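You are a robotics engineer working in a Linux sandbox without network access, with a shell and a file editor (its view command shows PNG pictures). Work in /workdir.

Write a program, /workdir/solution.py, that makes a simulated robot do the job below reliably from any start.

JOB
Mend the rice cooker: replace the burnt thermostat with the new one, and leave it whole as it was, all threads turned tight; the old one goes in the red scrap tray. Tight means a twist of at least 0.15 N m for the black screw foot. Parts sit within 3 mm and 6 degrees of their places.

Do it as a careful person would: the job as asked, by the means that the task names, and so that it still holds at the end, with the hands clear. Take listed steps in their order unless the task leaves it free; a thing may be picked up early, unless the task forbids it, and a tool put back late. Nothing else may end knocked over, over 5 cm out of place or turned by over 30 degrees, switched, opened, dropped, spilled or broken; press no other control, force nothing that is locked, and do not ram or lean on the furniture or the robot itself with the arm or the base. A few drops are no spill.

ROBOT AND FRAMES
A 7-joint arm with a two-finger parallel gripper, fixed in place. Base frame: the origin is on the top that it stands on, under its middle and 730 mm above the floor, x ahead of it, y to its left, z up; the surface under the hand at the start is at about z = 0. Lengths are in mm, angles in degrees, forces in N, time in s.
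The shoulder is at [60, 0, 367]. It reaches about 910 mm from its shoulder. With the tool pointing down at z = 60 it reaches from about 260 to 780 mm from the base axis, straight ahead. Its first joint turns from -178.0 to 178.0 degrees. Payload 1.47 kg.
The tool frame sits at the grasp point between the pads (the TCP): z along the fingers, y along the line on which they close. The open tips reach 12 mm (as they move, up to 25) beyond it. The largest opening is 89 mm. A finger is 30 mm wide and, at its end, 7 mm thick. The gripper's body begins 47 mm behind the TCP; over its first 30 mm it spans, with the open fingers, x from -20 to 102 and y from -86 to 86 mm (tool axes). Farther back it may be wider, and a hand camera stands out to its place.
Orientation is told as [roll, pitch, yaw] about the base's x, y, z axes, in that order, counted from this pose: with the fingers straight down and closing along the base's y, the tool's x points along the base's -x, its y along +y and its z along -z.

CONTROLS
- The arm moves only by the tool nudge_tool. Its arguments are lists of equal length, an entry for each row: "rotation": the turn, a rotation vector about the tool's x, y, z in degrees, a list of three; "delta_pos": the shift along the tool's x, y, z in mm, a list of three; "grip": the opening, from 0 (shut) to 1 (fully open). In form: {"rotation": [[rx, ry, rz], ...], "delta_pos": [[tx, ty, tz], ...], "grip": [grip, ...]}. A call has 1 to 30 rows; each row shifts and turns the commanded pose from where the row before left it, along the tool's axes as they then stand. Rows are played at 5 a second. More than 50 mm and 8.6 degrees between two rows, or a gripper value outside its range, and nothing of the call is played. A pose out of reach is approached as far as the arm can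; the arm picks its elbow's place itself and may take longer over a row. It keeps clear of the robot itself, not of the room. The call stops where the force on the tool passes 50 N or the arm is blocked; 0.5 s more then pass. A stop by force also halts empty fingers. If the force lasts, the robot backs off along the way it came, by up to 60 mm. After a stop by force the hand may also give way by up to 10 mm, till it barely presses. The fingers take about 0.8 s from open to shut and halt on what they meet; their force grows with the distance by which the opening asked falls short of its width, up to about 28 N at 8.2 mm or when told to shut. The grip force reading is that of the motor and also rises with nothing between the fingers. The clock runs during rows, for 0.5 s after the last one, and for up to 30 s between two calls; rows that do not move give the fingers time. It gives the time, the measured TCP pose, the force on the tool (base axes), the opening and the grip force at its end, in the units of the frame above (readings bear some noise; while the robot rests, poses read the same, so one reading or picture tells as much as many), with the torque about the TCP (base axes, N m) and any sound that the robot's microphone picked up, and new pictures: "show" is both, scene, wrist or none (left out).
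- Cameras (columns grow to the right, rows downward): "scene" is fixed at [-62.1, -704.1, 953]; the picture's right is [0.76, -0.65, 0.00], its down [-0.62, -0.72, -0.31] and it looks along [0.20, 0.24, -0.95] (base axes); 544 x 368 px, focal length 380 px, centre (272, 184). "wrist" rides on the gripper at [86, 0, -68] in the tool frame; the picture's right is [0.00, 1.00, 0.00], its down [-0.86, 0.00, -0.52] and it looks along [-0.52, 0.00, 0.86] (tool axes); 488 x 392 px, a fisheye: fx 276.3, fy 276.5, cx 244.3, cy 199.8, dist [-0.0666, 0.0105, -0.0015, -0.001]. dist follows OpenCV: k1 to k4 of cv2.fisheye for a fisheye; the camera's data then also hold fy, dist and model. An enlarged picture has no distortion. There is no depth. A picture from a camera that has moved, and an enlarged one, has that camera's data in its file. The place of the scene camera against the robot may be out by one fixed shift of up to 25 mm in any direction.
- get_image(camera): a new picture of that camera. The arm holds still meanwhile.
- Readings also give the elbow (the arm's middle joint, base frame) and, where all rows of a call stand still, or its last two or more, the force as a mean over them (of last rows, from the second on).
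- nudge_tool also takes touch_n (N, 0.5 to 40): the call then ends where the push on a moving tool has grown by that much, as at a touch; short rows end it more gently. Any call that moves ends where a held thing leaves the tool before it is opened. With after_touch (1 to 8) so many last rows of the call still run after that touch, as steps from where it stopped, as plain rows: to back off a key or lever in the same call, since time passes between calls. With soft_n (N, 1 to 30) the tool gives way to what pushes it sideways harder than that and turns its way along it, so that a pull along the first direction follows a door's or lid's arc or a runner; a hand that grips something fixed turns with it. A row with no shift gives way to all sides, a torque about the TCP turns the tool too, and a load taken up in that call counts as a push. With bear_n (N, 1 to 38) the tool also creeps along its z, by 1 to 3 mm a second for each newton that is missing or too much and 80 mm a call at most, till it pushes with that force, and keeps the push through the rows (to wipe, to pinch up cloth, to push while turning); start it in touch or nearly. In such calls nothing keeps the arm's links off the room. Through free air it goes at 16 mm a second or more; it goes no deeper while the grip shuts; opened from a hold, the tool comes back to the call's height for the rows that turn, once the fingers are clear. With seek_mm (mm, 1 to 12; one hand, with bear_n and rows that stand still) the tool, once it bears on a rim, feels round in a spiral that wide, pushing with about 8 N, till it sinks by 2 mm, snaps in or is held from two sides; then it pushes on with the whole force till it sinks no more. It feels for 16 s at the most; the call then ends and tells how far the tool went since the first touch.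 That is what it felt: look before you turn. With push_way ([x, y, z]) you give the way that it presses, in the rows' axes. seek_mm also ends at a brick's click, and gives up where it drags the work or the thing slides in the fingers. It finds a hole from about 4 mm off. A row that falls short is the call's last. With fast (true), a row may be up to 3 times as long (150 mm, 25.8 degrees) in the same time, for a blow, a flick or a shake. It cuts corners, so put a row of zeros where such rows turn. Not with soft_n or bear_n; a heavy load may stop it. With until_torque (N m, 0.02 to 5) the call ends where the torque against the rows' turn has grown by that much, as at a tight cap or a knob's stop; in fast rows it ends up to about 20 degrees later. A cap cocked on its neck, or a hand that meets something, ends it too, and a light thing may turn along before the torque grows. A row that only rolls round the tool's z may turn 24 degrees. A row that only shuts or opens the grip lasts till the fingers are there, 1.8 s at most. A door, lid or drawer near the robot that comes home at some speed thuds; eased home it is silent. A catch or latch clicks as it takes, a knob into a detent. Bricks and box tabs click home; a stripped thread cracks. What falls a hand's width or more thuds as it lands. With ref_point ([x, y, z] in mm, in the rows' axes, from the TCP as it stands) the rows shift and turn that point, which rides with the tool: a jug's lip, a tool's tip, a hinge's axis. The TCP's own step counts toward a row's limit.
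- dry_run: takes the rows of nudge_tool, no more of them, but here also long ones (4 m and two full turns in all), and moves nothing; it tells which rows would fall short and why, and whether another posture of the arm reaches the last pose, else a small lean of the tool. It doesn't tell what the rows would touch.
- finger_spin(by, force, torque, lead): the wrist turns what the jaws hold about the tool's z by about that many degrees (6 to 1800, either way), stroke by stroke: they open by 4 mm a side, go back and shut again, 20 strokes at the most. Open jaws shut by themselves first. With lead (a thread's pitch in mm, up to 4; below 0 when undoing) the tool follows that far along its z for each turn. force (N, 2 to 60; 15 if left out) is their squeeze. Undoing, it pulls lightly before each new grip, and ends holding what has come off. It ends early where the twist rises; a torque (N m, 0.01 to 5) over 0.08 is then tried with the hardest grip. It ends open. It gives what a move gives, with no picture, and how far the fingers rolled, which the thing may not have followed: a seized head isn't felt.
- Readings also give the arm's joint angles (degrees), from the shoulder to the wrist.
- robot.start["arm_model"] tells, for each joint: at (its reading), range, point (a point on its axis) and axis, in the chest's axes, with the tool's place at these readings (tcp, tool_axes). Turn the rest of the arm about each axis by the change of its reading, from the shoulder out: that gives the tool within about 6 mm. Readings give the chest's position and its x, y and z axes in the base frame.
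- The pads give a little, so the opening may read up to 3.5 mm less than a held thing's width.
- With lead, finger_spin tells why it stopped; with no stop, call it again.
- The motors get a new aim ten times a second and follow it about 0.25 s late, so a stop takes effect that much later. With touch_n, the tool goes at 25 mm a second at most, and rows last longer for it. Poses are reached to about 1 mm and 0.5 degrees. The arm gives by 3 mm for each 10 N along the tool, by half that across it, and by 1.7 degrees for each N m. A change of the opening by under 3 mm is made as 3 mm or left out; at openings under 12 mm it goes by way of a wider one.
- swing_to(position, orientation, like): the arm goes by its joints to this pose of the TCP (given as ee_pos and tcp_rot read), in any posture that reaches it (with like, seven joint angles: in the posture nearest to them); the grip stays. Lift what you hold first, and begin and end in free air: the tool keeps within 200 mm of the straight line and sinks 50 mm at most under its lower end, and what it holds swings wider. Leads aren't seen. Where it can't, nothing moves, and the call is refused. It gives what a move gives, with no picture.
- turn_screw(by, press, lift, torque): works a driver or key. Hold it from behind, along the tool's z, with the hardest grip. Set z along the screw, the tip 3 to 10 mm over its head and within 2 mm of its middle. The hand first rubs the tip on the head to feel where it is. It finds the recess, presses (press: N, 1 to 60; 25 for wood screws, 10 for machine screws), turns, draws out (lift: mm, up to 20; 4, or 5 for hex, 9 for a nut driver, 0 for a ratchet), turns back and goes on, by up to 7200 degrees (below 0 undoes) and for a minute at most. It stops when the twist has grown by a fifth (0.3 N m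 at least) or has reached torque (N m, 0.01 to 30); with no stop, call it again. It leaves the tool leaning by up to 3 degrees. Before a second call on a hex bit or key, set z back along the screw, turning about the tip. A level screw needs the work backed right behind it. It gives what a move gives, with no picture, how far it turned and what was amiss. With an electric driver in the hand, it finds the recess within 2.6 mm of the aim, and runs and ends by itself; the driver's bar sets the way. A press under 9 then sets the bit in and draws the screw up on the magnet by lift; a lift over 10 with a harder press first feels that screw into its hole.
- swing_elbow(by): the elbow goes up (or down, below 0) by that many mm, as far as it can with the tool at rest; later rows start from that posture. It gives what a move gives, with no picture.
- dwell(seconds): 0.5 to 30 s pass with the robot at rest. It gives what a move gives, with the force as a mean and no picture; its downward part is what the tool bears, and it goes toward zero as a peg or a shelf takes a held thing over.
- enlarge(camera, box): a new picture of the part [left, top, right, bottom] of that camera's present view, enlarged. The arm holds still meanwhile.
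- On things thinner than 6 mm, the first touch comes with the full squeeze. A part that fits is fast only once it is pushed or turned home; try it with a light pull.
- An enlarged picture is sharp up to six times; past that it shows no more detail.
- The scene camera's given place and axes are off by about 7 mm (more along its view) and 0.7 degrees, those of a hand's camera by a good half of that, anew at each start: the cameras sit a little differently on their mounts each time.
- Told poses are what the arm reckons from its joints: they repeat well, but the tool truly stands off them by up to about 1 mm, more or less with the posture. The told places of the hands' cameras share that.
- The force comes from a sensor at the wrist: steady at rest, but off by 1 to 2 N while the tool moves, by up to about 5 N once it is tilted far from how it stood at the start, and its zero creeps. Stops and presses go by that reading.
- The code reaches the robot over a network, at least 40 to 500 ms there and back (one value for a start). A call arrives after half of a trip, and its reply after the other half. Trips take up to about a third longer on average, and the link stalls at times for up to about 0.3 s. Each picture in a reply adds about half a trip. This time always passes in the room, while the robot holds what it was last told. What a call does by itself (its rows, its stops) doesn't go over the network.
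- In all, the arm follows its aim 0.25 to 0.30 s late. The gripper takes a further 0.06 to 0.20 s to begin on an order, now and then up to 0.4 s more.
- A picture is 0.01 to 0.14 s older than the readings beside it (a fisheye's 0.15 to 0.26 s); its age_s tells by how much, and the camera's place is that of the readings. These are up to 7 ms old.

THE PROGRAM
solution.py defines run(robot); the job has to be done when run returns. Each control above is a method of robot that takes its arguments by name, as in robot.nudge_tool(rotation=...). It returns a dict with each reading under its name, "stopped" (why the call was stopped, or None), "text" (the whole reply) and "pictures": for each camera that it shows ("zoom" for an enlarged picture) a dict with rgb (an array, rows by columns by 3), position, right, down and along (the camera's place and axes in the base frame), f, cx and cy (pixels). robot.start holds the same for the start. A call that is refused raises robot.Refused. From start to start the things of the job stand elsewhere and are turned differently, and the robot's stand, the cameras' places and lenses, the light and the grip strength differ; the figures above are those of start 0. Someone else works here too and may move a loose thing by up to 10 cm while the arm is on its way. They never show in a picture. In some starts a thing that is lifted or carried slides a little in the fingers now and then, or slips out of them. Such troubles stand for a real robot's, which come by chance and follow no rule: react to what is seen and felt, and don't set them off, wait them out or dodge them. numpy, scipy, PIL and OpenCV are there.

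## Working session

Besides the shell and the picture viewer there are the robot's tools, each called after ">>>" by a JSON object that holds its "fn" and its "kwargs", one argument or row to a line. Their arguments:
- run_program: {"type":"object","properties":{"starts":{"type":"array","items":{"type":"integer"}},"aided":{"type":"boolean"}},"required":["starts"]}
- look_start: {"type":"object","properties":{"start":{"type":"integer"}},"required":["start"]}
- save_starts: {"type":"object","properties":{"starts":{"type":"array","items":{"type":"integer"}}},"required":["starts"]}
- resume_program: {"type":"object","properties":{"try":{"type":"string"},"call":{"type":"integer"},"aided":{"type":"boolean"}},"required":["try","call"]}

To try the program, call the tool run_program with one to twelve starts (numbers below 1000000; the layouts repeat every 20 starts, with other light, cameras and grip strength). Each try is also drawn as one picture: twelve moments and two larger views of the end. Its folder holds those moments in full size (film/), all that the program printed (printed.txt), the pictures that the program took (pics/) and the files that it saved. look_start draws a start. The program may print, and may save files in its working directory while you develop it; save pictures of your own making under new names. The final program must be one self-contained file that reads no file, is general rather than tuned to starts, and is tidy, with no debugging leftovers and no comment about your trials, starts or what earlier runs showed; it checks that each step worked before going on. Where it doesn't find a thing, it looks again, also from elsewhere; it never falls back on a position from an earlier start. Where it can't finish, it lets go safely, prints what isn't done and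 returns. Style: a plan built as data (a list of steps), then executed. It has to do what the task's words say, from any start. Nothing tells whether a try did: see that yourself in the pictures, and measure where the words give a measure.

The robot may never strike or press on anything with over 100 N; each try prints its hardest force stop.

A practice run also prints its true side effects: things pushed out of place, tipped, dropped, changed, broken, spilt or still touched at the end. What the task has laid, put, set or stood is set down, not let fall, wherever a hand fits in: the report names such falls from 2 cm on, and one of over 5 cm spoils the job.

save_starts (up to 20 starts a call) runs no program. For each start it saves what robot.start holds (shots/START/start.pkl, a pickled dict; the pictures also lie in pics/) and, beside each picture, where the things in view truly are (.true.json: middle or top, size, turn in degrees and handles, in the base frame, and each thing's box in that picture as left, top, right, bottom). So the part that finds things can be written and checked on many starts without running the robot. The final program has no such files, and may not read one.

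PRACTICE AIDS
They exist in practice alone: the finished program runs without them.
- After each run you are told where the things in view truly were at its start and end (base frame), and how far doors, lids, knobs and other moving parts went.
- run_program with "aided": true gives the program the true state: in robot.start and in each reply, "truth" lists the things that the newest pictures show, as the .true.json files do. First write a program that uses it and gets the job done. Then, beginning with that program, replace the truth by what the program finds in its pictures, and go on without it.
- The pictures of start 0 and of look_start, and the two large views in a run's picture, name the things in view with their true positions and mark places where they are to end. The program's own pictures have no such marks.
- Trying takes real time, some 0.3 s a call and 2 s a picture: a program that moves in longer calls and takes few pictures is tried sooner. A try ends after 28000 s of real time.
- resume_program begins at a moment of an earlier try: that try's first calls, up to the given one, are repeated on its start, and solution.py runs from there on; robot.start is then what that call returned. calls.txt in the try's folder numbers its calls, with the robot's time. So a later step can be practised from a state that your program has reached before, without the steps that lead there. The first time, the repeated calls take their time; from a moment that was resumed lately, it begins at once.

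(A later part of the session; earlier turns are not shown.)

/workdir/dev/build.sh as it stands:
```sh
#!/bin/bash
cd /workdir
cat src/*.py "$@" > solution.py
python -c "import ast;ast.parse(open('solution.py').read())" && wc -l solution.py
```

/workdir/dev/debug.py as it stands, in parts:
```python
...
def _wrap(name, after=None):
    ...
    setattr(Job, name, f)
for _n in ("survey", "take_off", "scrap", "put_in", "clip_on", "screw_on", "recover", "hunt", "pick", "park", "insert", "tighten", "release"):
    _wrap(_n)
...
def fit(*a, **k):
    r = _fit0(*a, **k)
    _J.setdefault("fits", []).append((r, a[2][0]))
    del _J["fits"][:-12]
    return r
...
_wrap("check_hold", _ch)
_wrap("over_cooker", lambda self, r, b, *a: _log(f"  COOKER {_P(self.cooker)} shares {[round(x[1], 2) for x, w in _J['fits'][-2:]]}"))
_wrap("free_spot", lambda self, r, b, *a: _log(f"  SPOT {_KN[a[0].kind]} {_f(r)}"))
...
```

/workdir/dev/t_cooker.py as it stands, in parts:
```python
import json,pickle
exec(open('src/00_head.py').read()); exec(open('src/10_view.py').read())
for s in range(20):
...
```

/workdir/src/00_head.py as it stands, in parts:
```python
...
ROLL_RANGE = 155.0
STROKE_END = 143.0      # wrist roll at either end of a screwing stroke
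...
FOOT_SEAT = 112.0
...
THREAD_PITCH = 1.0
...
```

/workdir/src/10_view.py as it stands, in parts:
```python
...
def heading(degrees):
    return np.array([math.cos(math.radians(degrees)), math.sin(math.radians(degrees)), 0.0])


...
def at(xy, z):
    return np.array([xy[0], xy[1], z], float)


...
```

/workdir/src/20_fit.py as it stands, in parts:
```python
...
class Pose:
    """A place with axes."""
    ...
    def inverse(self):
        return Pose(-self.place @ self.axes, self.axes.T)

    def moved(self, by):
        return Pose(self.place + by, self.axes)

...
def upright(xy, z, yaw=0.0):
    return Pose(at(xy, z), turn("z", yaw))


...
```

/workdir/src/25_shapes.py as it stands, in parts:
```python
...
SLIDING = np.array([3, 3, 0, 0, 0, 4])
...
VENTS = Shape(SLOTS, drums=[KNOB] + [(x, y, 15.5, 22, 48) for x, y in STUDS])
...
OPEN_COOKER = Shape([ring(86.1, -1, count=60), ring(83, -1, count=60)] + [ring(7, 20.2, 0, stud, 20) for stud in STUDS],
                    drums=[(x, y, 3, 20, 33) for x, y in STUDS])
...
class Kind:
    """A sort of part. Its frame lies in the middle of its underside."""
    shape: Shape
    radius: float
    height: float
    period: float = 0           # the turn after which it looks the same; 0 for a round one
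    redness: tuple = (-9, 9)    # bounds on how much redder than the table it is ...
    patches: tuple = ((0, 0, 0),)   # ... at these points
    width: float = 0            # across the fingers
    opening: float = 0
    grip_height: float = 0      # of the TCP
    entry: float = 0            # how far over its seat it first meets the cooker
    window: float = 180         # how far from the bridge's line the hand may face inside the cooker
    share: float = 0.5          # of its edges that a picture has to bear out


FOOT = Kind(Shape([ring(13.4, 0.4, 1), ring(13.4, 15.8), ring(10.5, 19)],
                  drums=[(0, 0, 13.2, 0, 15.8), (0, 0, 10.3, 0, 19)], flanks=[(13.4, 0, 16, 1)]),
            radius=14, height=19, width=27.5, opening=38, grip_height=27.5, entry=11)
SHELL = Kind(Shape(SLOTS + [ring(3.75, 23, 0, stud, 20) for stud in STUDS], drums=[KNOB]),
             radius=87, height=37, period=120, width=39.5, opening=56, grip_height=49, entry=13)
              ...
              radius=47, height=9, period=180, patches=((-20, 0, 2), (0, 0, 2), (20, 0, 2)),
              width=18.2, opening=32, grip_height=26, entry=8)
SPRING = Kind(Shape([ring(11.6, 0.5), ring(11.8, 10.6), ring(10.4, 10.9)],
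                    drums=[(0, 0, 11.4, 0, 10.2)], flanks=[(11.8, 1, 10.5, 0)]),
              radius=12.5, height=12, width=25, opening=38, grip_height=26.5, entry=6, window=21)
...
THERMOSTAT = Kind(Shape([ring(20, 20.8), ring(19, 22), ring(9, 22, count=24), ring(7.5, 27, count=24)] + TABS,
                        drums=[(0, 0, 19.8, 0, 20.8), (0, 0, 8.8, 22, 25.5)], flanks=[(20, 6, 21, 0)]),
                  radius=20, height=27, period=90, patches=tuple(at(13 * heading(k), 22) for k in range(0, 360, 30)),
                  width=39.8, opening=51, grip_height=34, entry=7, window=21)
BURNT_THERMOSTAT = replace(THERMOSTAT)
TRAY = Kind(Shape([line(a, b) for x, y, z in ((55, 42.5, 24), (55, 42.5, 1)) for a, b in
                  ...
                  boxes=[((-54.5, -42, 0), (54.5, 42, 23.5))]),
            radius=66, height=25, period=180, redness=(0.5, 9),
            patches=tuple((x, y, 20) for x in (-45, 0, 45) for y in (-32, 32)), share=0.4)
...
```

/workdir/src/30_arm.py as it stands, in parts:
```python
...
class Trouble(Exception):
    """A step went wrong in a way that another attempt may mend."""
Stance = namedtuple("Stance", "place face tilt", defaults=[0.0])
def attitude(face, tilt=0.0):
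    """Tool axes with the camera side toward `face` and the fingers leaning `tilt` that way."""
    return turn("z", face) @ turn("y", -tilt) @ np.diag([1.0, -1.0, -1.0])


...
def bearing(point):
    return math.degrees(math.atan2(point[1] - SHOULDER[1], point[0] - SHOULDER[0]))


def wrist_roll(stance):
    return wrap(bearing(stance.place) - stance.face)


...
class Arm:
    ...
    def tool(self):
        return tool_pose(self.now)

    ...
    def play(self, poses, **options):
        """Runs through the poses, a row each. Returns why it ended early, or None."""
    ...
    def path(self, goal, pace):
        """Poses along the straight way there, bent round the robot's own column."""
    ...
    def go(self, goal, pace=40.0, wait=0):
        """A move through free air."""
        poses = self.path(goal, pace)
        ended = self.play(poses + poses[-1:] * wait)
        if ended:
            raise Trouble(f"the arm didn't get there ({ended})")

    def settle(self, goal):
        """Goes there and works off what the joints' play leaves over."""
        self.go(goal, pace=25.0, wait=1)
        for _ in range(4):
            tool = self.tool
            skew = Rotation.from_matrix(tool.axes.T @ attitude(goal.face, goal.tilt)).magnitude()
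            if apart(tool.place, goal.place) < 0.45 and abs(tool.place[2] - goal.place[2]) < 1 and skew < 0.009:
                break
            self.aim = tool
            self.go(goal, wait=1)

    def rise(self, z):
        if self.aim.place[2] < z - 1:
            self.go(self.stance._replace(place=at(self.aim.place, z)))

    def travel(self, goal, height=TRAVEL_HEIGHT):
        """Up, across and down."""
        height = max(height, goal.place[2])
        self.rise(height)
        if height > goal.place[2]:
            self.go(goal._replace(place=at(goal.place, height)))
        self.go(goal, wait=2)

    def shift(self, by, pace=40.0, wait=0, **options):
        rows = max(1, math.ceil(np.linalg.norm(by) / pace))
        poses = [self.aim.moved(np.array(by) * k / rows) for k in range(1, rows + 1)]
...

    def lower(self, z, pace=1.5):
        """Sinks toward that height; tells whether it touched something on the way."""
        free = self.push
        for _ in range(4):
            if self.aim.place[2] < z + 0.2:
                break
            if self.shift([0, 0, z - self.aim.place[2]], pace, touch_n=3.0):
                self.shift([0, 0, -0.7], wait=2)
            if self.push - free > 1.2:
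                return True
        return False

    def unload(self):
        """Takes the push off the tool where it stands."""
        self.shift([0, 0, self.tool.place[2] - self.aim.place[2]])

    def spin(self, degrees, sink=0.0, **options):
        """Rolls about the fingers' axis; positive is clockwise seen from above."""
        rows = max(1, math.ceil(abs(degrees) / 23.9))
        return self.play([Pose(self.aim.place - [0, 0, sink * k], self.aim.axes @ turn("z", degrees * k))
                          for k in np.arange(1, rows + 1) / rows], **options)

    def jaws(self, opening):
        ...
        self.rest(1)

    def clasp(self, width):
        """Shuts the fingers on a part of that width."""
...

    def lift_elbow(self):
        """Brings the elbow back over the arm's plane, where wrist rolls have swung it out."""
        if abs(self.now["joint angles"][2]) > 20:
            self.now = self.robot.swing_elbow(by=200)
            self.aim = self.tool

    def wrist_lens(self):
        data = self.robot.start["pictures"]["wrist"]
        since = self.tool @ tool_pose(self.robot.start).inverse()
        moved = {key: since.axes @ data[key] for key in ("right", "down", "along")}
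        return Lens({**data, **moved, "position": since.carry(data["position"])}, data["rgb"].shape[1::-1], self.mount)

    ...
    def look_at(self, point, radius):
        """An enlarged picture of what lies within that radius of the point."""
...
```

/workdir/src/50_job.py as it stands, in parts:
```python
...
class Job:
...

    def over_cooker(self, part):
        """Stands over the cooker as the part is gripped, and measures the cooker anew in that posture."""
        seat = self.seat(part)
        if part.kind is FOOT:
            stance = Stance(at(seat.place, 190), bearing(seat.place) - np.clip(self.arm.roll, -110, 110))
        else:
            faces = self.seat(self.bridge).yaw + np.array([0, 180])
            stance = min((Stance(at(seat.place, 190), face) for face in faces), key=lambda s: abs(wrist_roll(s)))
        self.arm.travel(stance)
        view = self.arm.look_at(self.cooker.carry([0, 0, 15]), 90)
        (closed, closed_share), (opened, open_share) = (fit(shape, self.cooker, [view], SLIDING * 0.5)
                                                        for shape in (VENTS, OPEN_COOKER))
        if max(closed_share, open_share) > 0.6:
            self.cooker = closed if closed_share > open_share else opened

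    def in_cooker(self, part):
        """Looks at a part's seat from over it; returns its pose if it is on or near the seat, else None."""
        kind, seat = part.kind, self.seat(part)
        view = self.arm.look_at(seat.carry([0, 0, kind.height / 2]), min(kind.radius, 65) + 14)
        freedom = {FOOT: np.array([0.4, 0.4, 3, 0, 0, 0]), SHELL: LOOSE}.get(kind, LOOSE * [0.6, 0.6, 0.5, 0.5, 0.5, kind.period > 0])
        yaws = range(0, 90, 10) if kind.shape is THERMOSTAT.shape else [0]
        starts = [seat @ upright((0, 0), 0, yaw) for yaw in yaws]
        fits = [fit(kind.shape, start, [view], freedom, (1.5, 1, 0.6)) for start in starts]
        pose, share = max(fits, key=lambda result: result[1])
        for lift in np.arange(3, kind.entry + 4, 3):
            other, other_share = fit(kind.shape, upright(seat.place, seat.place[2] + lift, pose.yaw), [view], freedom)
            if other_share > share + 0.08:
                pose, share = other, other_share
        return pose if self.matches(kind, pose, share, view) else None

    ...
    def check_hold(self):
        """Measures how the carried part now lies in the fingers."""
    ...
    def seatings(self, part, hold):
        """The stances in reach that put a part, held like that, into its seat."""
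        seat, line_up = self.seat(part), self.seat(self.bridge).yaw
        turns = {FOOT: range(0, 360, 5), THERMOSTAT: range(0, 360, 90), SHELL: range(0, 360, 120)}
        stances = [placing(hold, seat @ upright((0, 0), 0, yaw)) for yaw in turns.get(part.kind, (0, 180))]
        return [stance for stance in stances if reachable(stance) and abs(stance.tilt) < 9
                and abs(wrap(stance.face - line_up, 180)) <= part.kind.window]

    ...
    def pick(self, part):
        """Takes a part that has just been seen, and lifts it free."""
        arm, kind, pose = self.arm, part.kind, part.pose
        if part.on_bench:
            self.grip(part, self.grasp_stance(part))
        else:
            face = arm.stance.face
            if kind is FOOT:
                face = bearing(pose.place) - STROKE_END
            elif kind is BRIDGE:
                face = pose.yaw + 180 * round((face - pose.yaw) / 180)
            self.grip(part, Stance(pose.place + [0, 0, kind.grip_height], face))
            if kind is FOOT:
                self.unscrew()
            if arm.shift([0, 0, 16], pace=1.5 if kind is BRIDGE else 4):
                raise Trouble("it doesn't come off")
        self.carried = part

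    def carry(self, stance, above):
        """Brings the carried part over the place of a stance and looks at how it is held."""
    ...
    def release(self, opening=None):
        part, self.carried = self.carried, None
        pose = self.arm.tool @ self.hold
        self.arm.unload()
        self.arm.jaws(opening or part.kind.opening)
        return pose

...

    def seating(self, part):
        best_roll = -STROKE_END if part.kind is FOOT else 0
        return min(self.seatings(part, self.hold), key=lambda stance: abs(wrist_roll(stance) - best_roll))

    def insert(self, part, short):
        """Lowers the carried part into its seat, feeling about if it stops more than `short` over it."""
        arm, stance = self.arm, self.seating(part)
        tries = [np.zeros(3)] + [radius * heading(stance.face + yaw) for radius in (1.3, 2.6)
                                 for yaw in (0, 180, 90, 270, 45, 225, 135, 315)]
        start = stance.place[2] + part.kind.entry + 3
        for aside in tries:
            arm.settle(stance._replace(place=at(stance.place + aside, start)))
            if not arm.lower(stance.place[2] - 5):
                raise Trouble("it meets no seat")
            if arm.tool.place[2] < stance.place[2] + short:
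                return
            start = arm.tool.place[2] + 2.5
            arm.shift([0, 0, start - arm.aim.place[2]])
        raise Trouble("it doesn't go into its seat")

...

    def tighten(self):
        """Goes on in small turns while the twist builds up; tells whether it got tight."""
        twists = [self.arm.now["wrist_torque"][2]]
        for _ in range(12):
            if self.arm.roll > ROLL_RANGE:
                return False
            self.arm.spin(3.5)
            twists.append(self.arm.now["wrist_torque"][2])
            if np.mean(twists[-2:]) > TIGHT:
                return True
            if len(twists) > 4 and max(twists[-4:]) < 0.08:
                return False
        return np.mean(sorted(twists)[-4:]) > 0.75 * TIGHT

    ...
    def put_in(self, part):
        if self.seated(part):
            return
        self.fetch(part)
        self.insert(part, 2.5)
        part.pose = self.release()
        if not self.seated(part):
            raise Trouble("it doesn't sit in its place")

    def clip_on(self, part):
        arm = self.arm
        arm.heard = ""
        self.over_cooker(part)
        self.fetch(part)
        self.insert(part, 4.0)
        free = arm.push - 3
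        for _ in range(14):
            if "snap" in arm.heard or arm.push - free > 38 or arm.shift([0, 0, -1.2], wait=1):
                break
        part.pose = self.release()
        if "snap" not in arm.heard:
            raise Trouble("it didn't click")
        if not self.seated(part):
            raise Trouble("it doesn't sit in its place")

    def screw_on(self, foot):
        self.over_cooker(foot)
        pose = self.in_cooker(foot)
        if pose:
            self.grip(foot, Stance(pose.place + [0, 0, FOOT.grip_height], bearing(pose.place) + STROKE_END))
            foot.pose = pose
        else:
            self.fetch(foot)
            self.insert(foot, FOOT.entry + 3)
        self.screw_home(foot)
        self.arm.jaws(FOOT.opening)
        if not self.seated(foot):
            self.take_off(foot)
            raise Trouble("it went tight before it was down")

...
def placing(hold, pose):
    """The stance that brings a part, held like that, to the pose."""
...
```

```bash
cd /workdir; cp -r src /tmp/src_v1; python - <<'E'
import re
def sub(f,a,b,cnt=1):
    s=open(f).read(); assert s.count(a)>=1,(f,a); open(f,'w').write(s.replace(a,b,cnt))
def between(f,a,b,new):
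    s=open(f).read(); i=s.index(a); j=s.index(b,i); open(f,'w').write(s[:i]+new+s[j:])
A='src/30_arm.py'; J='src/50_job.py'; S='src/25_shapes.py'; H='src/00_head.py'
sub(A,'''            raise Trouble(f"the arm didn't get there ({ended})")
''','''            raise Trouble(f"the arm didn't get there ({ended})")
        if np.linalg.norm(self.tool.place - self.aim.place) > 1.8:
            self.aim = Pose(self.tool.place, self.aim.axes)
''')
between(A,'    def settle(','    def rise(','''    def settle(self, goal):
        """Comes down to a stance. The joints stick, so a miss is made up for by coming in the same way again."""
        end = Pose(goal.place, attitude(goal.face, goal.tilt))
        run_up = np.array([0, 0, 7]) + 2.5 * heading(bearing(goal.place) + 90)
        for _ in range(3):
            poses = self.path(goal._replace(place=goal.place + run_up), 25.0)
            if self.play(poses + [end.moved(k * run_up) for k in (1, 0.5, 0, 0)]):
                raise Trouble("the hand met something")
            miss = end.inverse() @ self.tool
            skew = Rotation.from_matrix(miss.axes).magnitude()
            if np.hypot(*miss.place[:2]) < 0.5 and abs(miss.place[2]) < 1 and skew < 0.009:
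                break
            self.aim = self.tool

''')
between(A,'    def lower(','    def unload(','''    def lower(self, z, pace=1.5):
        """Sinks toward that height; tells whether it came to stand on something before."""
        touched = math.inf
        while self.aim.place[2] > z + 0.2:
            if not self.shift([0, 0, z - self.aim.place[2]], pace, touch_n=3.0):
                return False
            if touched - self.tool.place[2] < 0.5:
                break
            touched, pace = self.tool.place[2], 1.5
        return touched < math.inf

    def seek(self):
        """Feels round for the hole that the held part stands beside."""
        if not self.play([self.aim] * 2, bear_n=6, seek_mm=3.5):
            self.aim = self.tool.moved([0, 0, -self.push / STIFFNESS])
            self.unload()

''')
sub(H,'TRAVEL_HEIGHT','STIFFNESS = 3.3         # N for each mm that the arm gives along the tool\nTRAVEL_HEIGHT')
between(A,'    def lift_elbow(','    def wrist_lens(','')
sub(S,'grip_height=27.5, entry=11)','grip_height=27.5, entry=11, stop=6, share=0.6)')
sub(S,'    window: float','    stop: float = 0             # how far over its seat it comes to rest before it is turned or pressed home\n    window: float')
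sub(S,'width=18.2, opening=32, grip_height=26, entry=8)','redness=(0.3, 9), width=18.2, opening=32, grip_height=26, entry=8, stop=1)')
sub(S,'width=39.8, opening=51','redness=(-9, 0.2), width=39.8, opening=51')
sub(S,'replace(THERMOSTAT)','replace(THERMOSTAT, redness=(0.2, 9))')
sub(S,'redness=(0.5, 9)','redness=(0.45, 9)')
sub(J,'''        turns = {FOOT: range(0, 360, 5), THERMOSTAT: range(0, 360, 90), SHELL: range(0, 360, 120)}
        stances = [placing(hold, seat @ upright((0, 0), 0, yaw)) for yaw in turns.get(part.kind, (0, 180))]''',
'''        step = {FOOT: 5, THERMOSTAT: 90, SPRING: 180}.get(part.kind, 360)
        stances = [placing(hold, seat @ upright((0, 0), 0, yaw)) for yaw in range(0, 360, step)]''')
between(J,'    def over_cooker(','    def in_cooker(','''    def measure_cooker(self):
        """The arm's own errors change with its posture, so the cooker is measured from where the hand works."""
        view = self.arm.look_at(self.cooker.carry([0, 0, 15]), 90)
        pose, share = max((fit(shape, self.cooker, [view], SLIDING * 0.5) for shape in (VENTS, OPEN_COOKER)),
                          key=lambda result: result[1])
        if share > 0.6:
            self.cooker = pose

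    def over_cooker(self, part):
        """Stands over the part's seat, turned as the part is gripped."""
        seat = self.seat(part)
        if part.kind is FOOT:
            stance = Stance(at(seat.place, 190), bearing(seat.place) - np.clip(self.arm.roll, -110, 110))
        else:
            faces = self.seat(self.bridge).yaw + np.array([0, 180])
            stance = min((Stance(at(seat.place, 190), face) for face in faces), key=lambda s: abs(wrist_roll(s)))
        self.arm.travel(stance)
        self.measure_cooker()

''')
sub(J,'''            if kind is FOOT:
                self.unscrew()
''','''            if kind is FOOT:
                self.unscrew(part)
''')
between(J,'    def insert(','    def tighten(','''    def short_of_seat(self, part):
        return (self.arm.tool @ self.hold).place[2] - self.seat(part).place[2] - part.kind.stop

    def insert(self, part):
        """Lowers the carried part into its seat, feeling about if it stops short."""
        arm = self.arm
        for _ in range(3):
            if part.kind is not SHELL:
                self.measure_cooker()
            stance = self.seating(part)
            arm.settle(stance._replace(place=stance.place + [0, 0, part.kind.entry + 3]))
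            if not arm.lower(stance.place[2] - 7):
                raise Trouble("it meets no seat")
            for remedy in (self.check_hold, arm.seek, self.check_hold):
                if self.short_of_seat(part) > SEATING_PLAY:
                    remedy()
            if self.short_of_seat(part) <= SEATING_PLAY:
                return
            arm.shift([0, 0, 25], pace=5, wait=1)
            self.check_hold()
        raise Trouble("it doesn't go into its seat")

    # ------------------------------------------------------------ threads

    def threaded(self):
        """Tries the gripped foot with a light pull."""
        arm, start, height = self.arm, self.arm.aim, self.arm.tool.place[2]
        for _ in range(5):
            arm.shift([0, 0, 2.0], wait=2)
            if arm.push < -3.5:
                arm.play([start])
                return True
            if arm.tool.place[2] > height + 2.2:
                break
        return False

    def fresh_grip(self, foot, roll):
        """Opens, rolls the wrist back to that angle and shuts again, level with the foot."""
        arm = self.arm
        arm.jaws(FOOT.opening)
        arm.spin(roll - arm.roll, arm.tool.place[2] - foot.pose.place[2] - FOOT.grip_height)
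        arm.clasp(FOOT.width)

    def stroke(self, foot, roll, **options):
        """Turns the gripped foot until the wrist has that angle, following the thread."""
        arm, before = self.arm, self.arm.roll
        left = max(0.0, foot.pose.place[2] - FOOT_SEAT)
        ended = arm.spin(roll - before, min(left, (roll - before) / 360 * THREAD_PITCH), **options)
        turned = (arm.roll if ended else roll) - before
        foot.pose = foot.pose.moved([0, 0, -min(left, turned / 360 * THREAD_PITCH)])
        return ended

    def unscrew(self, foot):
        for _ in range(16):
            if self.stroke(foot, -STROKE_END):
                raise Trouble("the foot is stuck")
            if not self.threaded():
                return
            self.fresh_grip(foot, STROKE_END)
        raise Trouble("the foot doesn't come off its thread")

    def start_thread(self, foot):
        """Sets the carried foot on its stud and turns it. It isn't let go before the thread holds it."""
        for _ in range(3):
            self.insert(foot)
            foot.pose = self.seat(foot).moved([0, 0, FOOT.stop])
            self.arm.shift([0, 0, -1.0])
            self.stroke(foot, STROKE_END, until_torque=0.15)
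            if self.threaded():
                self.carried = None
                return
            self.arm.shift([0, 0, 25], pace=5, wait=1)
            self.check_hold()
        raise Trouble("the thread doesn't take")

    def screw_home(self, foot):
        """Turns the gripped foot down its stud until it is tight, slowly near the end."""
        for _ in range(30):
            if self.arm.roll > STROKE_END - 60:
                self.fresh_grip(foot, -STROKE_END)
            pace = 23.9 if foot.pose.place[2] > FOOT_SEAT + 1.4 else 9.6
            if self.stroke(foot, STROKE_END, pace=pace, until_torque=0.14) and self.tighten():
                return
        raise Trouble("the foot doesn't get tight")

''')
sub(J,'for _ in range(12):\n            if self.arm.roll > ROLL_RANGE','for _ in range(18):\n            if self.arm.roll > ROLL_RANGE')
sub(A,'def spin(self, degrees, sink=0.0, **options):','def spin(self, degrees, sink=0.0, pace=23.9, **options):')
sub(A,'math.ceil(abs(degrees) / 23.9)','math.ceil(abs(degrees) / pace)')
sub(H,'TIGHT =','SEATING_PLAY = 1.8\nTIGHT =')
sub(J,'self.insert(part, 2.5)','self.insert(part)')
sub(J,'''        self.insert(part, 4.0)
        free = arm.push - 3
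        for _ in range(14):
            if "snap" in arm.heard or arm.push - free > 38 or arm.shift([0, 0, -1.2], wait=1):
                break
''','''        self.insert(part)
        for _ in range(20):
            if "snap" in arm.heard or arm.push > 38 or arm.shift([0, 0, -1.2], wait=1):
                break
        arm.unload()
''')
sub(J,'''        self.arm.unload()
        self.arm.jaws(opening or''','''        self.arm.jaws(opening or''')
sub(J,'''            self.insert(foot, FOOT.entry + 3)
''','''            self.start_thread(foot)
''')
sub(J,'''    def seating(self, part):
        best_roll = -STROKE_END if part.kind is FOOT else 0
        return min(self.seatings(part, self.hold), key=lambda stance: abs(wrist_roll(stance) - best_roll))
''','''    def seating(self, part):
        best_roll, stances = -STROKE_END if part.kind is FOOT else 0, self.seatings(part, self.hold)
        if not stances:
            raise Trouble("it has turned in the fingers")
        return min(stances, key=lambda stance: abs(wrist_roll(stance) - best_roll))
''')
D='dev/debug.py'
sub(D,'_wrap("over_cooker",','_wrap("measure_cooker",')
sub(D,'"tighten", "release"','"tighten", "release", "start_thread", "screw_home"')
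E
dev/build.sh dev/debug.py; grep -n "STUD_TOP" src/*
```

```text
1517 solution.py
src/00_head.py:59:STUD_TOP = 122.0
```

>>> {"fn": "run_program", "kwargs": {
  "starts": [100,101,102,103,104,105,106,107,108,109,110,111],
  "aided": true
}}

```text
start 100: the program ran to its end; ended at 1087 s after 703 calls; force stops 0; side effects: none; picture: runs/014_start100/film.png
truly, at the start (base frame, mm): new thermostat middle [178.0, -780.0, 14.0], turned -49.0 degrees; cream base shell middle [217.0, -380.0, 107.0], turned -90.0 degrees; black screw foot middle [277.0, -380.0, 121.0], turned -90.0 degrees; black screw foot middle [187.0, -432.0, 121.0], turned -90.0 degrees; black screw foot middle [187.0, -328.0, 121.0], turned -90.0 degrees; scrap tray top [276.0, -610.0, 4.0], turned 0.0 degrees
truly, at the end (base frame, mm): cream base shell middle [218.0, -381.0, 107.0], turned -90.0 degrees; black screw foot middle [277.0, -380.0, 122.0], turned -57.0 degrees; black screw foot middle [187.0, -432.0, 122.0], turned 169.0 degrees; black screw foot middle [187.0, -328.0, 122.0], turned 54.0 degrees; burnt thermostat middle [274.0, -613.0, 18.0], turned -89.0 degrees; scrap tray top [276.0, -610.0, 4.0], turned 0.0 degrees; red scrap tray middle [276.0, -610.0, 13.0], turned 0.0 degrees; rice cooker leaflet middle [501.0, -554.0, 133.0], turned -95.0 degrees
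take_off foot 3: it slipped out of the fingers
put_in new thermostat: it slipped out of the fingers
The rice cooker is mended.
cpu 17

start 101: the program ran to its end; ended at 1103 s after 660 calls; force stops 0; side effects: none; picture: runs/014_start101/film.png
truly, at the start (base frame, mm): new thermostat middle [719.0, 57.0, 14.0], turned -44.0 degrees; cream base shell middle [480.0, 217.0, 107.0], turned 0.0 degrees; black screw foot middle [480.0, 277.0, 121.0], turned 0.0 degrees; black screw foot middle [532.0, 187.0, 121.0], turned 0.0 degrees; black screw foot middle [428.0, 187.0, 121.0], turned 0.0 degrees; scrap tray top [824.0, 143.0, 4.0], turned 174.0 degrees
truly, at the end (base frame, mm): cream base shell middle [481.0, 218.0, 107.0], turned 0.0 degrees; black screw foot middle [480.0, 277.0, 122.0], turned -114.0 degrees; black screw foot middle [532.0, 187.0, 121.0], turned 35.0 degrees; black screw foot middle [428.0, 187.0, 122.0], turned -62.0 degrees; burnt thermostat middle [817.0, 159.0, 18.0], turned -7.0 degrees; scrap tray top [825.0, 151.0, 4.0], turned 173.0 degrees; red scrap tray middle [825.0, 151.0, 13.0], turned 173.0 degrees; rice cooker leaflet middle [696.0, 467.0, 133.0], turned -10.0 degrees
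The rice cooker is mended.
cpu 14

start 102: the program ran to its end; ended at 1765 s after 1273 calls; force stops 0; side effects: none; picture: runs/014_start102/film.png
truly, at the start (base frame, mm): new thermostat middle [411.0, -354.0, 14.0], turned -77.0 degrees; cream base shell middle [267.0, -230.0, 107.0], turned -90.0 degrees; metal bridge middle [267.0, -230.0, 103.0], turned -90.0 degrees; black screw foot middle [327.0, -230.0, 121.0], turned -90.0 degrees; black screw foot middle [237.0, -282.0, 121.0], turned -90.0 degrees; black screw foot middle [237.0, -178.0, 121.0], turned -90.0 degrees; scrap tray top [231.0, -591.0, 4.0], turned -8.0 degrees; rice cooker leaflet middle [572.0, -369.0, 133.0], turned -92.0 degrees; large yellow transformer middle [413.0, 48.0, 27.0], turned 90.0 degrees; black round capacitor middle [359.0, 48.0, 22.0], turned -90.0 degrees; finned heat sink middle [415.0, 116.0, 28.0], turned -90.0 degrees; green round capacitor middle [251.0, 48.0, 25.0], turned 90.0 degrees; yellow block capacitor middle [359.0, 116.0, 22.0], turned 0.0 degrees; large brown capacitor middle [305.0, 116.0, 32.0], turned 0.0 degrees; short white header middle [197.0, 48.0, 18.0], turned -90.0 degrees; small teal transformer middle [251.0, 116.0, 22.0], turned -90.0 degrees
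truly, at the end (base frame, mm): cream base shell middle [267.0, -231.0, 107.0], turned -90.0 degrees; black screw foot middle [327.0, -230.0, 122.0], turned 176.0 degrees; black screw foot middle [61.0, -340.0, 10.0], turned 28.0 degrees; black screw foot middle [237.0, -178.0, 122.0], turned -111.0 degrees; burnt thermostat middle [230.0, -593.0, 18.0], turned -98.0 degrees; scrap tray top [231.0, -591.0, 4.0], turned -8.0 degrees; rice cooker leaflet middle [572.0, -369.0, 133.0], turned -92.0 degrees; green round capacitor middle [251.0, 48.0, 25.0], turned 90.0 degrees; black round capacitor middle [359.0, 48.0, 22.0], turned -90.0 degrees; large yellow transformer middle [413.0, 48.0, 27.0], turned 90.0 degrees
take_off foot 3: it slipped out of the fingers
screw_on foot 3: it slipped out of the fingers
screw_on foot 3: it can't be made out from close by
screw_on foot 3: it can't be made out from close by
screw_on foot 3: it can't be made out from close by
screw_on foot 3: it can't be made out from close by
screw_on foot 3: it can't be made out from close by
screw_on foot 3: it can't be made out from close by
Not done: screw_on foot 3; scrap burnt thermostat
cpu 68

start 103: the program ran to its end; ended at 1008 s after 625 calls; force stops 0; side effects: none; picture: runs/014_start103/film.png
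truly, at the start (base frame, mm): new thermostat middle [579.0, -288.0, 14.0], turned 42.0 degrees; cream base shell middle [493.0, -115.0, 107.0], turned -45.0 degrees; black screw foot middle [535.0, -73.0, 121.0], turned -45.0 degrees; black screw foot middle [508.0, -173.0, 121.0], turned -45.0 degrees; black screw foot middle [435.0, -100.0, 121.0], turned -45.0 degrees; scrap tray top [710.0, -263.0, 4.0], turned 173.0 degrees; short white header middle [247.0, 32.0, 18.0], turned -45.0 degrees
truly, at the end (base frame, mm): new thermostat middle [493.0, -116.0, 78.0], turned 61.0 degrees; cream base shell middle [493.0, -115.0, 107.0], turned -45.0 degrees; black screw foot middle [535.0, -73.0, 122.0], turned -139.0 degrees; black screw foot middle [508.0, -173.0, 122.0], turned -48.0 degrees; black screw foot middle [435.0, -100.0, 122.0], turned 88.0 degrees; burnt thermostat middle [710.0, -262.0, 18.0], turned -97.0 degrees; scrap tray top [710.0, -263.0, 4.0], turned 173.0 degrees; red scrap tray middle [710.0, -263.0, 13.0], turned 173.0 degrees; rice cooker leaflet middle [776.0, -30.0, 133.0], turned -50.0 degrees
The rice cooker is mended.
cpu 14

start 104: the program ran to its end; ended at 1057 s after 613 calls; force stops 0; side effects: none; picture: runs/014_start104/film.png
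truly, at the start (base frame, mm): new thermostat middle [134.0, -578.0, 14.0], turned -134.0 degrees; cream base shell middle [267.0, -330.0, 107.0], turned -90.0 degrees; black screw foot middle [327.0, -330.0, 121.0], turned -90.0 degrees; black screw foot middle [237.0, -382.0, 121.0], turned -90.0 degrees; black screw foot middle [237.0, -278.0, 121.0], turned -90.0 degrees; scrap tray top [280.0, -543.0, 4.0], turned -19.0 degrees
truly, at the end (base frame, mm): cream base shell middle [268.0, -331.0, 107.0], turned -90.0 degrees; black screw foot middle [327.0, -330.0, 122.0], turned -43.0 degrees; black screw foot middle [237.0, -382.0, 122.0], turned 20.0 degrees; black screw foot middle [237.0, -278.0, 122.0], turned 62.0 degrees; burnt thermostat middle [279.0, -542.0, 18.0], turned -108.0 degrees; scrap tray top [280.0, -543.0, 4.0], turned -19.0 degrees; red scrap tray middle [280.0, -543.0, 13.0], turned -19.0 degrees; rice cooker leaflet middle [547.0, -513.0, 133.0], turned -98.0 degrees
The rice cooker is mended.
cpu 15

start 105: the program ran to its end; ended at 1068 s after 652 calls; force stops 0; side effects: none; picture: runs/014_start105/film.png
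truly, at the start (base frame, mm): new thermostat middle [191.0, -554.0, 14.0], turned 142.0 degrees; cream base shell middle [217.0, -280.0, 107.0], turned -90.0 degrees; metal bridge middle [217.0, -280.0, 103.0], turned -90.0 degrees; black screw foot middle [277.0, -280.0, 121.0], turned -90.0 degrees; black screw foot middle [187.0, -332.0, 121.0], turned -90.0 degrees; black screw foot middle [187.0, -228.0, 121.0], turned -90.0 degrees; scrap tray top [80.0, -435.0, 4.0], turned 58.0 degrees; rice cooker leaflet middle [452.0, -485.0, 133.0], turned -92.0 degrees; large yellow transformer middle [363.0, -2.0, 27.0], turned 90.0 degrees; black round capacitor middle [309.0, -2.0, 22.0], turned -90.0 degrees
truly, at the end (base frame, mm): cream base shell middle [217.0, -281.0, 107.0], turned -90.0 degrees; black screw foot middle [187.0, -332.0, 121.0], turned 21.0 degrees; black screw foot middle [277.0, -280.0, 122.0], turned 122.0 degrees; black screw foot middle [187.0, -228.0, 122.0], turned 127.0 degrees; burnt thermostat middle [83.0, -430.0, 18.0], turned -31.0 degrees; scrap tray top [80.0, -436.0, 4.0], turned 58.0 degrees; red scrap tray middle [80.0, -436.0, 13.0], turned 58.0 degrees; rice cooker leaflet middle [452.0, -485.0, 133.0], turned -92.0 degrees
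put_in shell: it slipped out of the fingers
The rice cooker is mended.
cpu 17

start 106: the program ran to its end; ended at 1083 s after 668 calls; force stops 1, the hardest at 68 N; side effects: none; picture: runs/014_start106/film.png
truly, at the start (base frame, mm): new thermostat middle [130.0, -515.0, 14.0], turned -5.0 degrees; cream base shell middle [267.0, -380.0, 107.0], turned -90.0 degrees; black screw foot middle [327.0, -380.0, 121.0], turned -90.0 degrees; black screw foot middle [237.0, -432.0, 121.0], turned -90.0 degrees; black screw foot middle [237.0, -328.0, 121.0], turned -90.0 degrees; scrap tray top [107.0, -722.0, 4.0], turned -5.0 degrees
truly, at the end (base frame, mm): cream base shell middle [267.0, -380.0, 107.0], turned -90.0 degrees; black screw foot middle [327.0, -380.0, 122.0], turned 154.0 degrees; black screw foot middle [237.0, -432.0, 122.0], turned 161.0 degrees; black screw foot middle [237.0, -328.0, 122.0], turned 58.0 degrees; burnt thermostat middle [105.0, -721.0, 18.0], turned -95.0 degrees; scrap tray top [107.0, -722.0, 4.0], turned -5.0 degrees; red scrap tray middle [107.0, -722.0, 13.0], turned -5.0 degrees
screw_on foot 2: it slipped out of the fingers
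screw_on foot 2: the arm didn't get there (stopped in row 3: the force on the tool passed its limit at 68 N (the readings are from after the stop); the commanded pose is now the measured one)
The rice cooker is mended.
cpu 16

start 107: the program ran to its end; ended at 994 s after 641 calls; force stops 0; side effects: none; picture: runs/014_start107/film.png
truly, at the start (base frame, mm): new thermostat middle [271.0, -550.0, 14.0], turned -48.0 degrees; cream base shell middle [217.0, -380.0, 107.0], turned -90.0 degrees; metal bridge middle [217.0, -380.0, 103.0], turned -90.0 degrees; black screw foot middle [277.0, -380.0, 121.0], turned -90.0 degrees; black screw foot middle [187.0, -432.0, 121.0], turned -90.0 degrees; black screw foot middle [187.0, -328.0, 121.0], turned -90.0 degrees; scrap tray top [104.0, -657.0, 4.0], turned 13.0 degrees; large yellow transformer middle [363.0, -102.0, 27.0], turned 90.0 degrees; black round capacitor middle [309.0, -102.0, 22.0], turned -90.0 degrees; finned heat sink middle [364.0, -34.0, 28.0], turned -90.0 degrees; green round capacitor middle [201.0, -102.0, 25.0], turned 90.0 degrees; yellow block capacitor middle [309.0, -34.0, 22.0], turned 0.0 degrees; rice cooker leaflet middle [447.0, -578.0, 133.0], turned -92.0 degrees; large brown capacitor middle [255.0, -34.0, 32.0], turned 0.0 degrees
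truly, at the end (base frame, mm): cream base shell middle [217.0, -381.0, 107.0], turned -90.0 degrees; black screw foot middle [277.0, -380.0, 122.0], turned -160.0 degrees; burnt thermostat middle [104.0, -659.0, 18.0], turned -77.0 degrees; scrap tray top [104.0, -657.0, 4.0], turned 13.0 degrees; red scrap tray middle [104.0, -657.0, 13.0], turned 13.0 degrees; rice cooker leaflet middle [447.0, -578.0, 133.0], turned -92.0 degrees
The rice cooker is mended.
cpu 14

start 108: the program ran to its end; ended at 979 s after 634 calls; force stops 0; side effects: none; picture: runs/014_start108/film.png
truly, at the start (base frame, mm): new thermostat middle [282.0, -475.0, 14.0], turned 19.0 degrees; cream base shell middle [217.0, -280.0, 107.0], turned -90.0 degrees; metal bridge middle [217.0, -280.0, 103.0], turned -90.0 degrees; black screw foot middle [277.0, -280.0, 121.0], turned -90.0 degrees; black screw foot middle [187.0, -332.0, 121.0], turned -90.0 degrees; black screw foot middle [187.0, -228.0, 121.0], turned -90.0 degrees; scrap tray top [91.0, -484.0, 4.0], turned -93.0 degrees; rice cooker leaflet middle [475.0, -342.0, 133.0], turned -103.0 degrees; large yellow transformer middle [363.0, -2.0, 27.0], turned 90.0 degrees; black round capacitor middle [309.0, -2.0, 22.0], turned -90.0 degrees; green round capacitor middle [201.0, -2.0, 25.0], turned 90.0 degrees
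truly, at the end (base frame, mm): cream base shell middle [218.0, -281.0, 107.0], turned -90.0 degrees; black screw foot middle [277.0, -280.0, 122.0], turned 83.0 degrees; black screw foot middle [187.0, -332.0, 122.0], turned 58.0 degrees; black screw foot middle [187.0, -228.0, 122.0], turned 169.0 degrees; burnt thermostat middle [92.0, -471.0, 18.0], turned -92.0 degrees; scrap tray top [91.0, -484.0, 4.0], turned -93.0 degrees; red scrap tray middle [91.0, -484.0, 13.0], turned -93.0 degrees
The rice cooker is mended.
cpu 16

start 109: the program ran to its end; ended at 993 s after 612 calls; force stops 0; side effects: none; picture: runs/014_start109/film.png
truly, at the start (base frame, mm): new thermostat middle [112.0, -662.0, 14.0], turned 66.0 degrees; cream base shell middle [267.0, -330.0, 107.0], turned -90.0 degrees; black screw foot middle [327.0, -330.0, 121.0], turned -90.0 degrees; black screw foot middle [237.0, -382.0, 121.0], turned -90.0 degrees; black screw foot middle [237.0, -278.0, 121.0], turned -90.0 degrees; scrap tray top [166.0, -512.0, 4.0], turned -42.0 degrees; red scrap tray middle [166.0, -512.0, 13.0], turned -42.0 degrees
truly, at the end (base frame, mm): cream base shell middle [268.0, -331.0, 107.0], turned -90.0 degrees; black screw foot middle [327.0, -330.0, 122.0], turned 158.0 degrees; black screw foot middle [237.0, -382.0, 122.0], turned 67.0 degrees; black screw foot middle [237.0, -278.0, 122.0], turned -160.0 degrees; burnt thermostat middle [175.0, -517.0, 18.0], turned -132.0 degrees; scrap tray top [166.0, -512.0, 4.0], turned -42.0 degrees; red scrap tray middle [166.0, -512.0, 13.0], turned -42.0 degrees; rice cooker leaflet middle [535.0, -459.0, 133.0], turned -86.0 degrees
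take_off foot 1: it slipped out of the fingers
The rice cooker is mended.
cpu 15

start 110: the program ran to its end; ended at 1218 s after 715 calls; force stops 0; side effects: none; picture: runs/014_start110/film.png
truly, at the start (base frame, mm): new thermostat middle [683.0, 102.0, 14.0], turned 88.0 degrees; cream base shell middle [480.0, 217.0, 107.0], turned 0.0 degrees; black screw foot middle [480.0, 277.0, 121.0], turned 0.0 degrees; black screw foot middle [532.0, 187.0, 121.0], turned 0.0 degrees; black screw foot middle [428.0, 187.0, 121.0], turned 0.0 degrees; scrap tray top [677.0, 227.0, 4.0], turned 41.0 degrees; large yellow transformer middle [202.0, 363.0, 27.0], turned 180.0 degrees; black round capacitor middle [202.0, 309.0, 22.0], turned 0.0 degrees; finned heat sink middle [134.0, 364.0, 28.0], turned 0.0 degrees; yellow block capacitor middle [134.0, 309.0, 22.0], turned 90.0 degrees; large brown capacitor middle [134.0, 255.0, 32.0], turned 90.0 degrees; green round capacitor middle [202.0, 201.0, 25.0], turned 180.0 degrees; rice cooker leaflet middle [630.0, 428.0, 133.0], turned -3.0 degrees; small teal transformer middle [134.0, 201.0, 22.0], turned 0.0 degrees; short white header middle [202.0, 147.0, 18.0], turned 0.0 degrees; black round capacitor middle [134.0, 147.0, 22.0], turned 90.0 degrees
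truly, at the end (base frame, mm): cream base shell middle [481.0, 216.0, 107.0], turned 0.0 degrees; metal bridge middle [480.0, 217.0, 103.0], turned 0.0 degrees; black screw foot middle [480.0, 277.0, 122.0], turned -94.0 degrees; black screw foot middle [532.0, 187.0, 122.0], turned -5.0 degrees; black screw foot middle [428.0, 187.0, 122.0], turned 127.0 degrees; burnt thermostat middle [676.0, 228.0, 18.0], turned -48.0 degrees; scrap tray top [677.0, 227.0, 4.0], turned 41.0 degrees; red scrap tray middle [677.0, 227.0, 13.0], turned 41.0 degrees; rice cooker leaflet middle [630.0, 428.0, 133.0], turned -3.0 degrees
put_in shell: it doesn't go into its seat
screw_on foot 3: the fingers didn't close on it
The rice cooker is mended.
cpu 17

start 111: the program ran to its end; ended at 1133 s after 656 calls; force stops 0; side effects: none; picture: runs/014_start111/film.png
truly, at the start (base frame, mm): new thermostat middle [382.0, 35.0, 14.0], turned 142.0 degrees; cream base shell middle [592.0, 214.0, 107.0], turned -135.0 degrees; black screw foot middle [634.0, 172.0, 121.0], turned -135.0 degrees; black screw foot middle [534.0, 199.0, 121.0], turned -135.0 degrees; black screw foot middle [607.0, 272.0, 121.0], turned -135.0 degrees; scrap tray top [561.0, 40.0, 4.0], turned 130.0 degrees; rice cooker leaflet middle [709.0, -72.0, 133.0], turned -132.0 degrees; red scrap tray middle [561.0, 40.0, 13.0], turned 130.0 degrees
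truly, at the end (base frame, mm): new thermostat middle [592.0, 214.0, 78.0], turned 138.0 degrees; cream base shell middle [592.0, 214.0, 107.0], turned -135.0 degrees; metal bridge middle [592.0, 214.0, 103.0], turned -136.0 degrees; black screw foot middle [634.0, 172.0, 122.0], turned 148.0 degrees; black screw foot middle [534.0, 199.0, 122.0], turned 170.0 degrees; black screw foot middle [607.0, 272.0, 122.0], turned 161.0 degrees; burnt thermostat middle [562.0, 43.0, 18.0], turned 60.0 degrees; scrap tray top [561.0, 40.0, 4.0], turned 130.0 degrees; red scrap tray middle [561.0, 40.0, 13.0], turned 130.0 degrees; rice cooker leaflet middle [709.0, -72.0, 133.0], turned -132.0 degrees
The rice cooker is mended.
cpu 15
```

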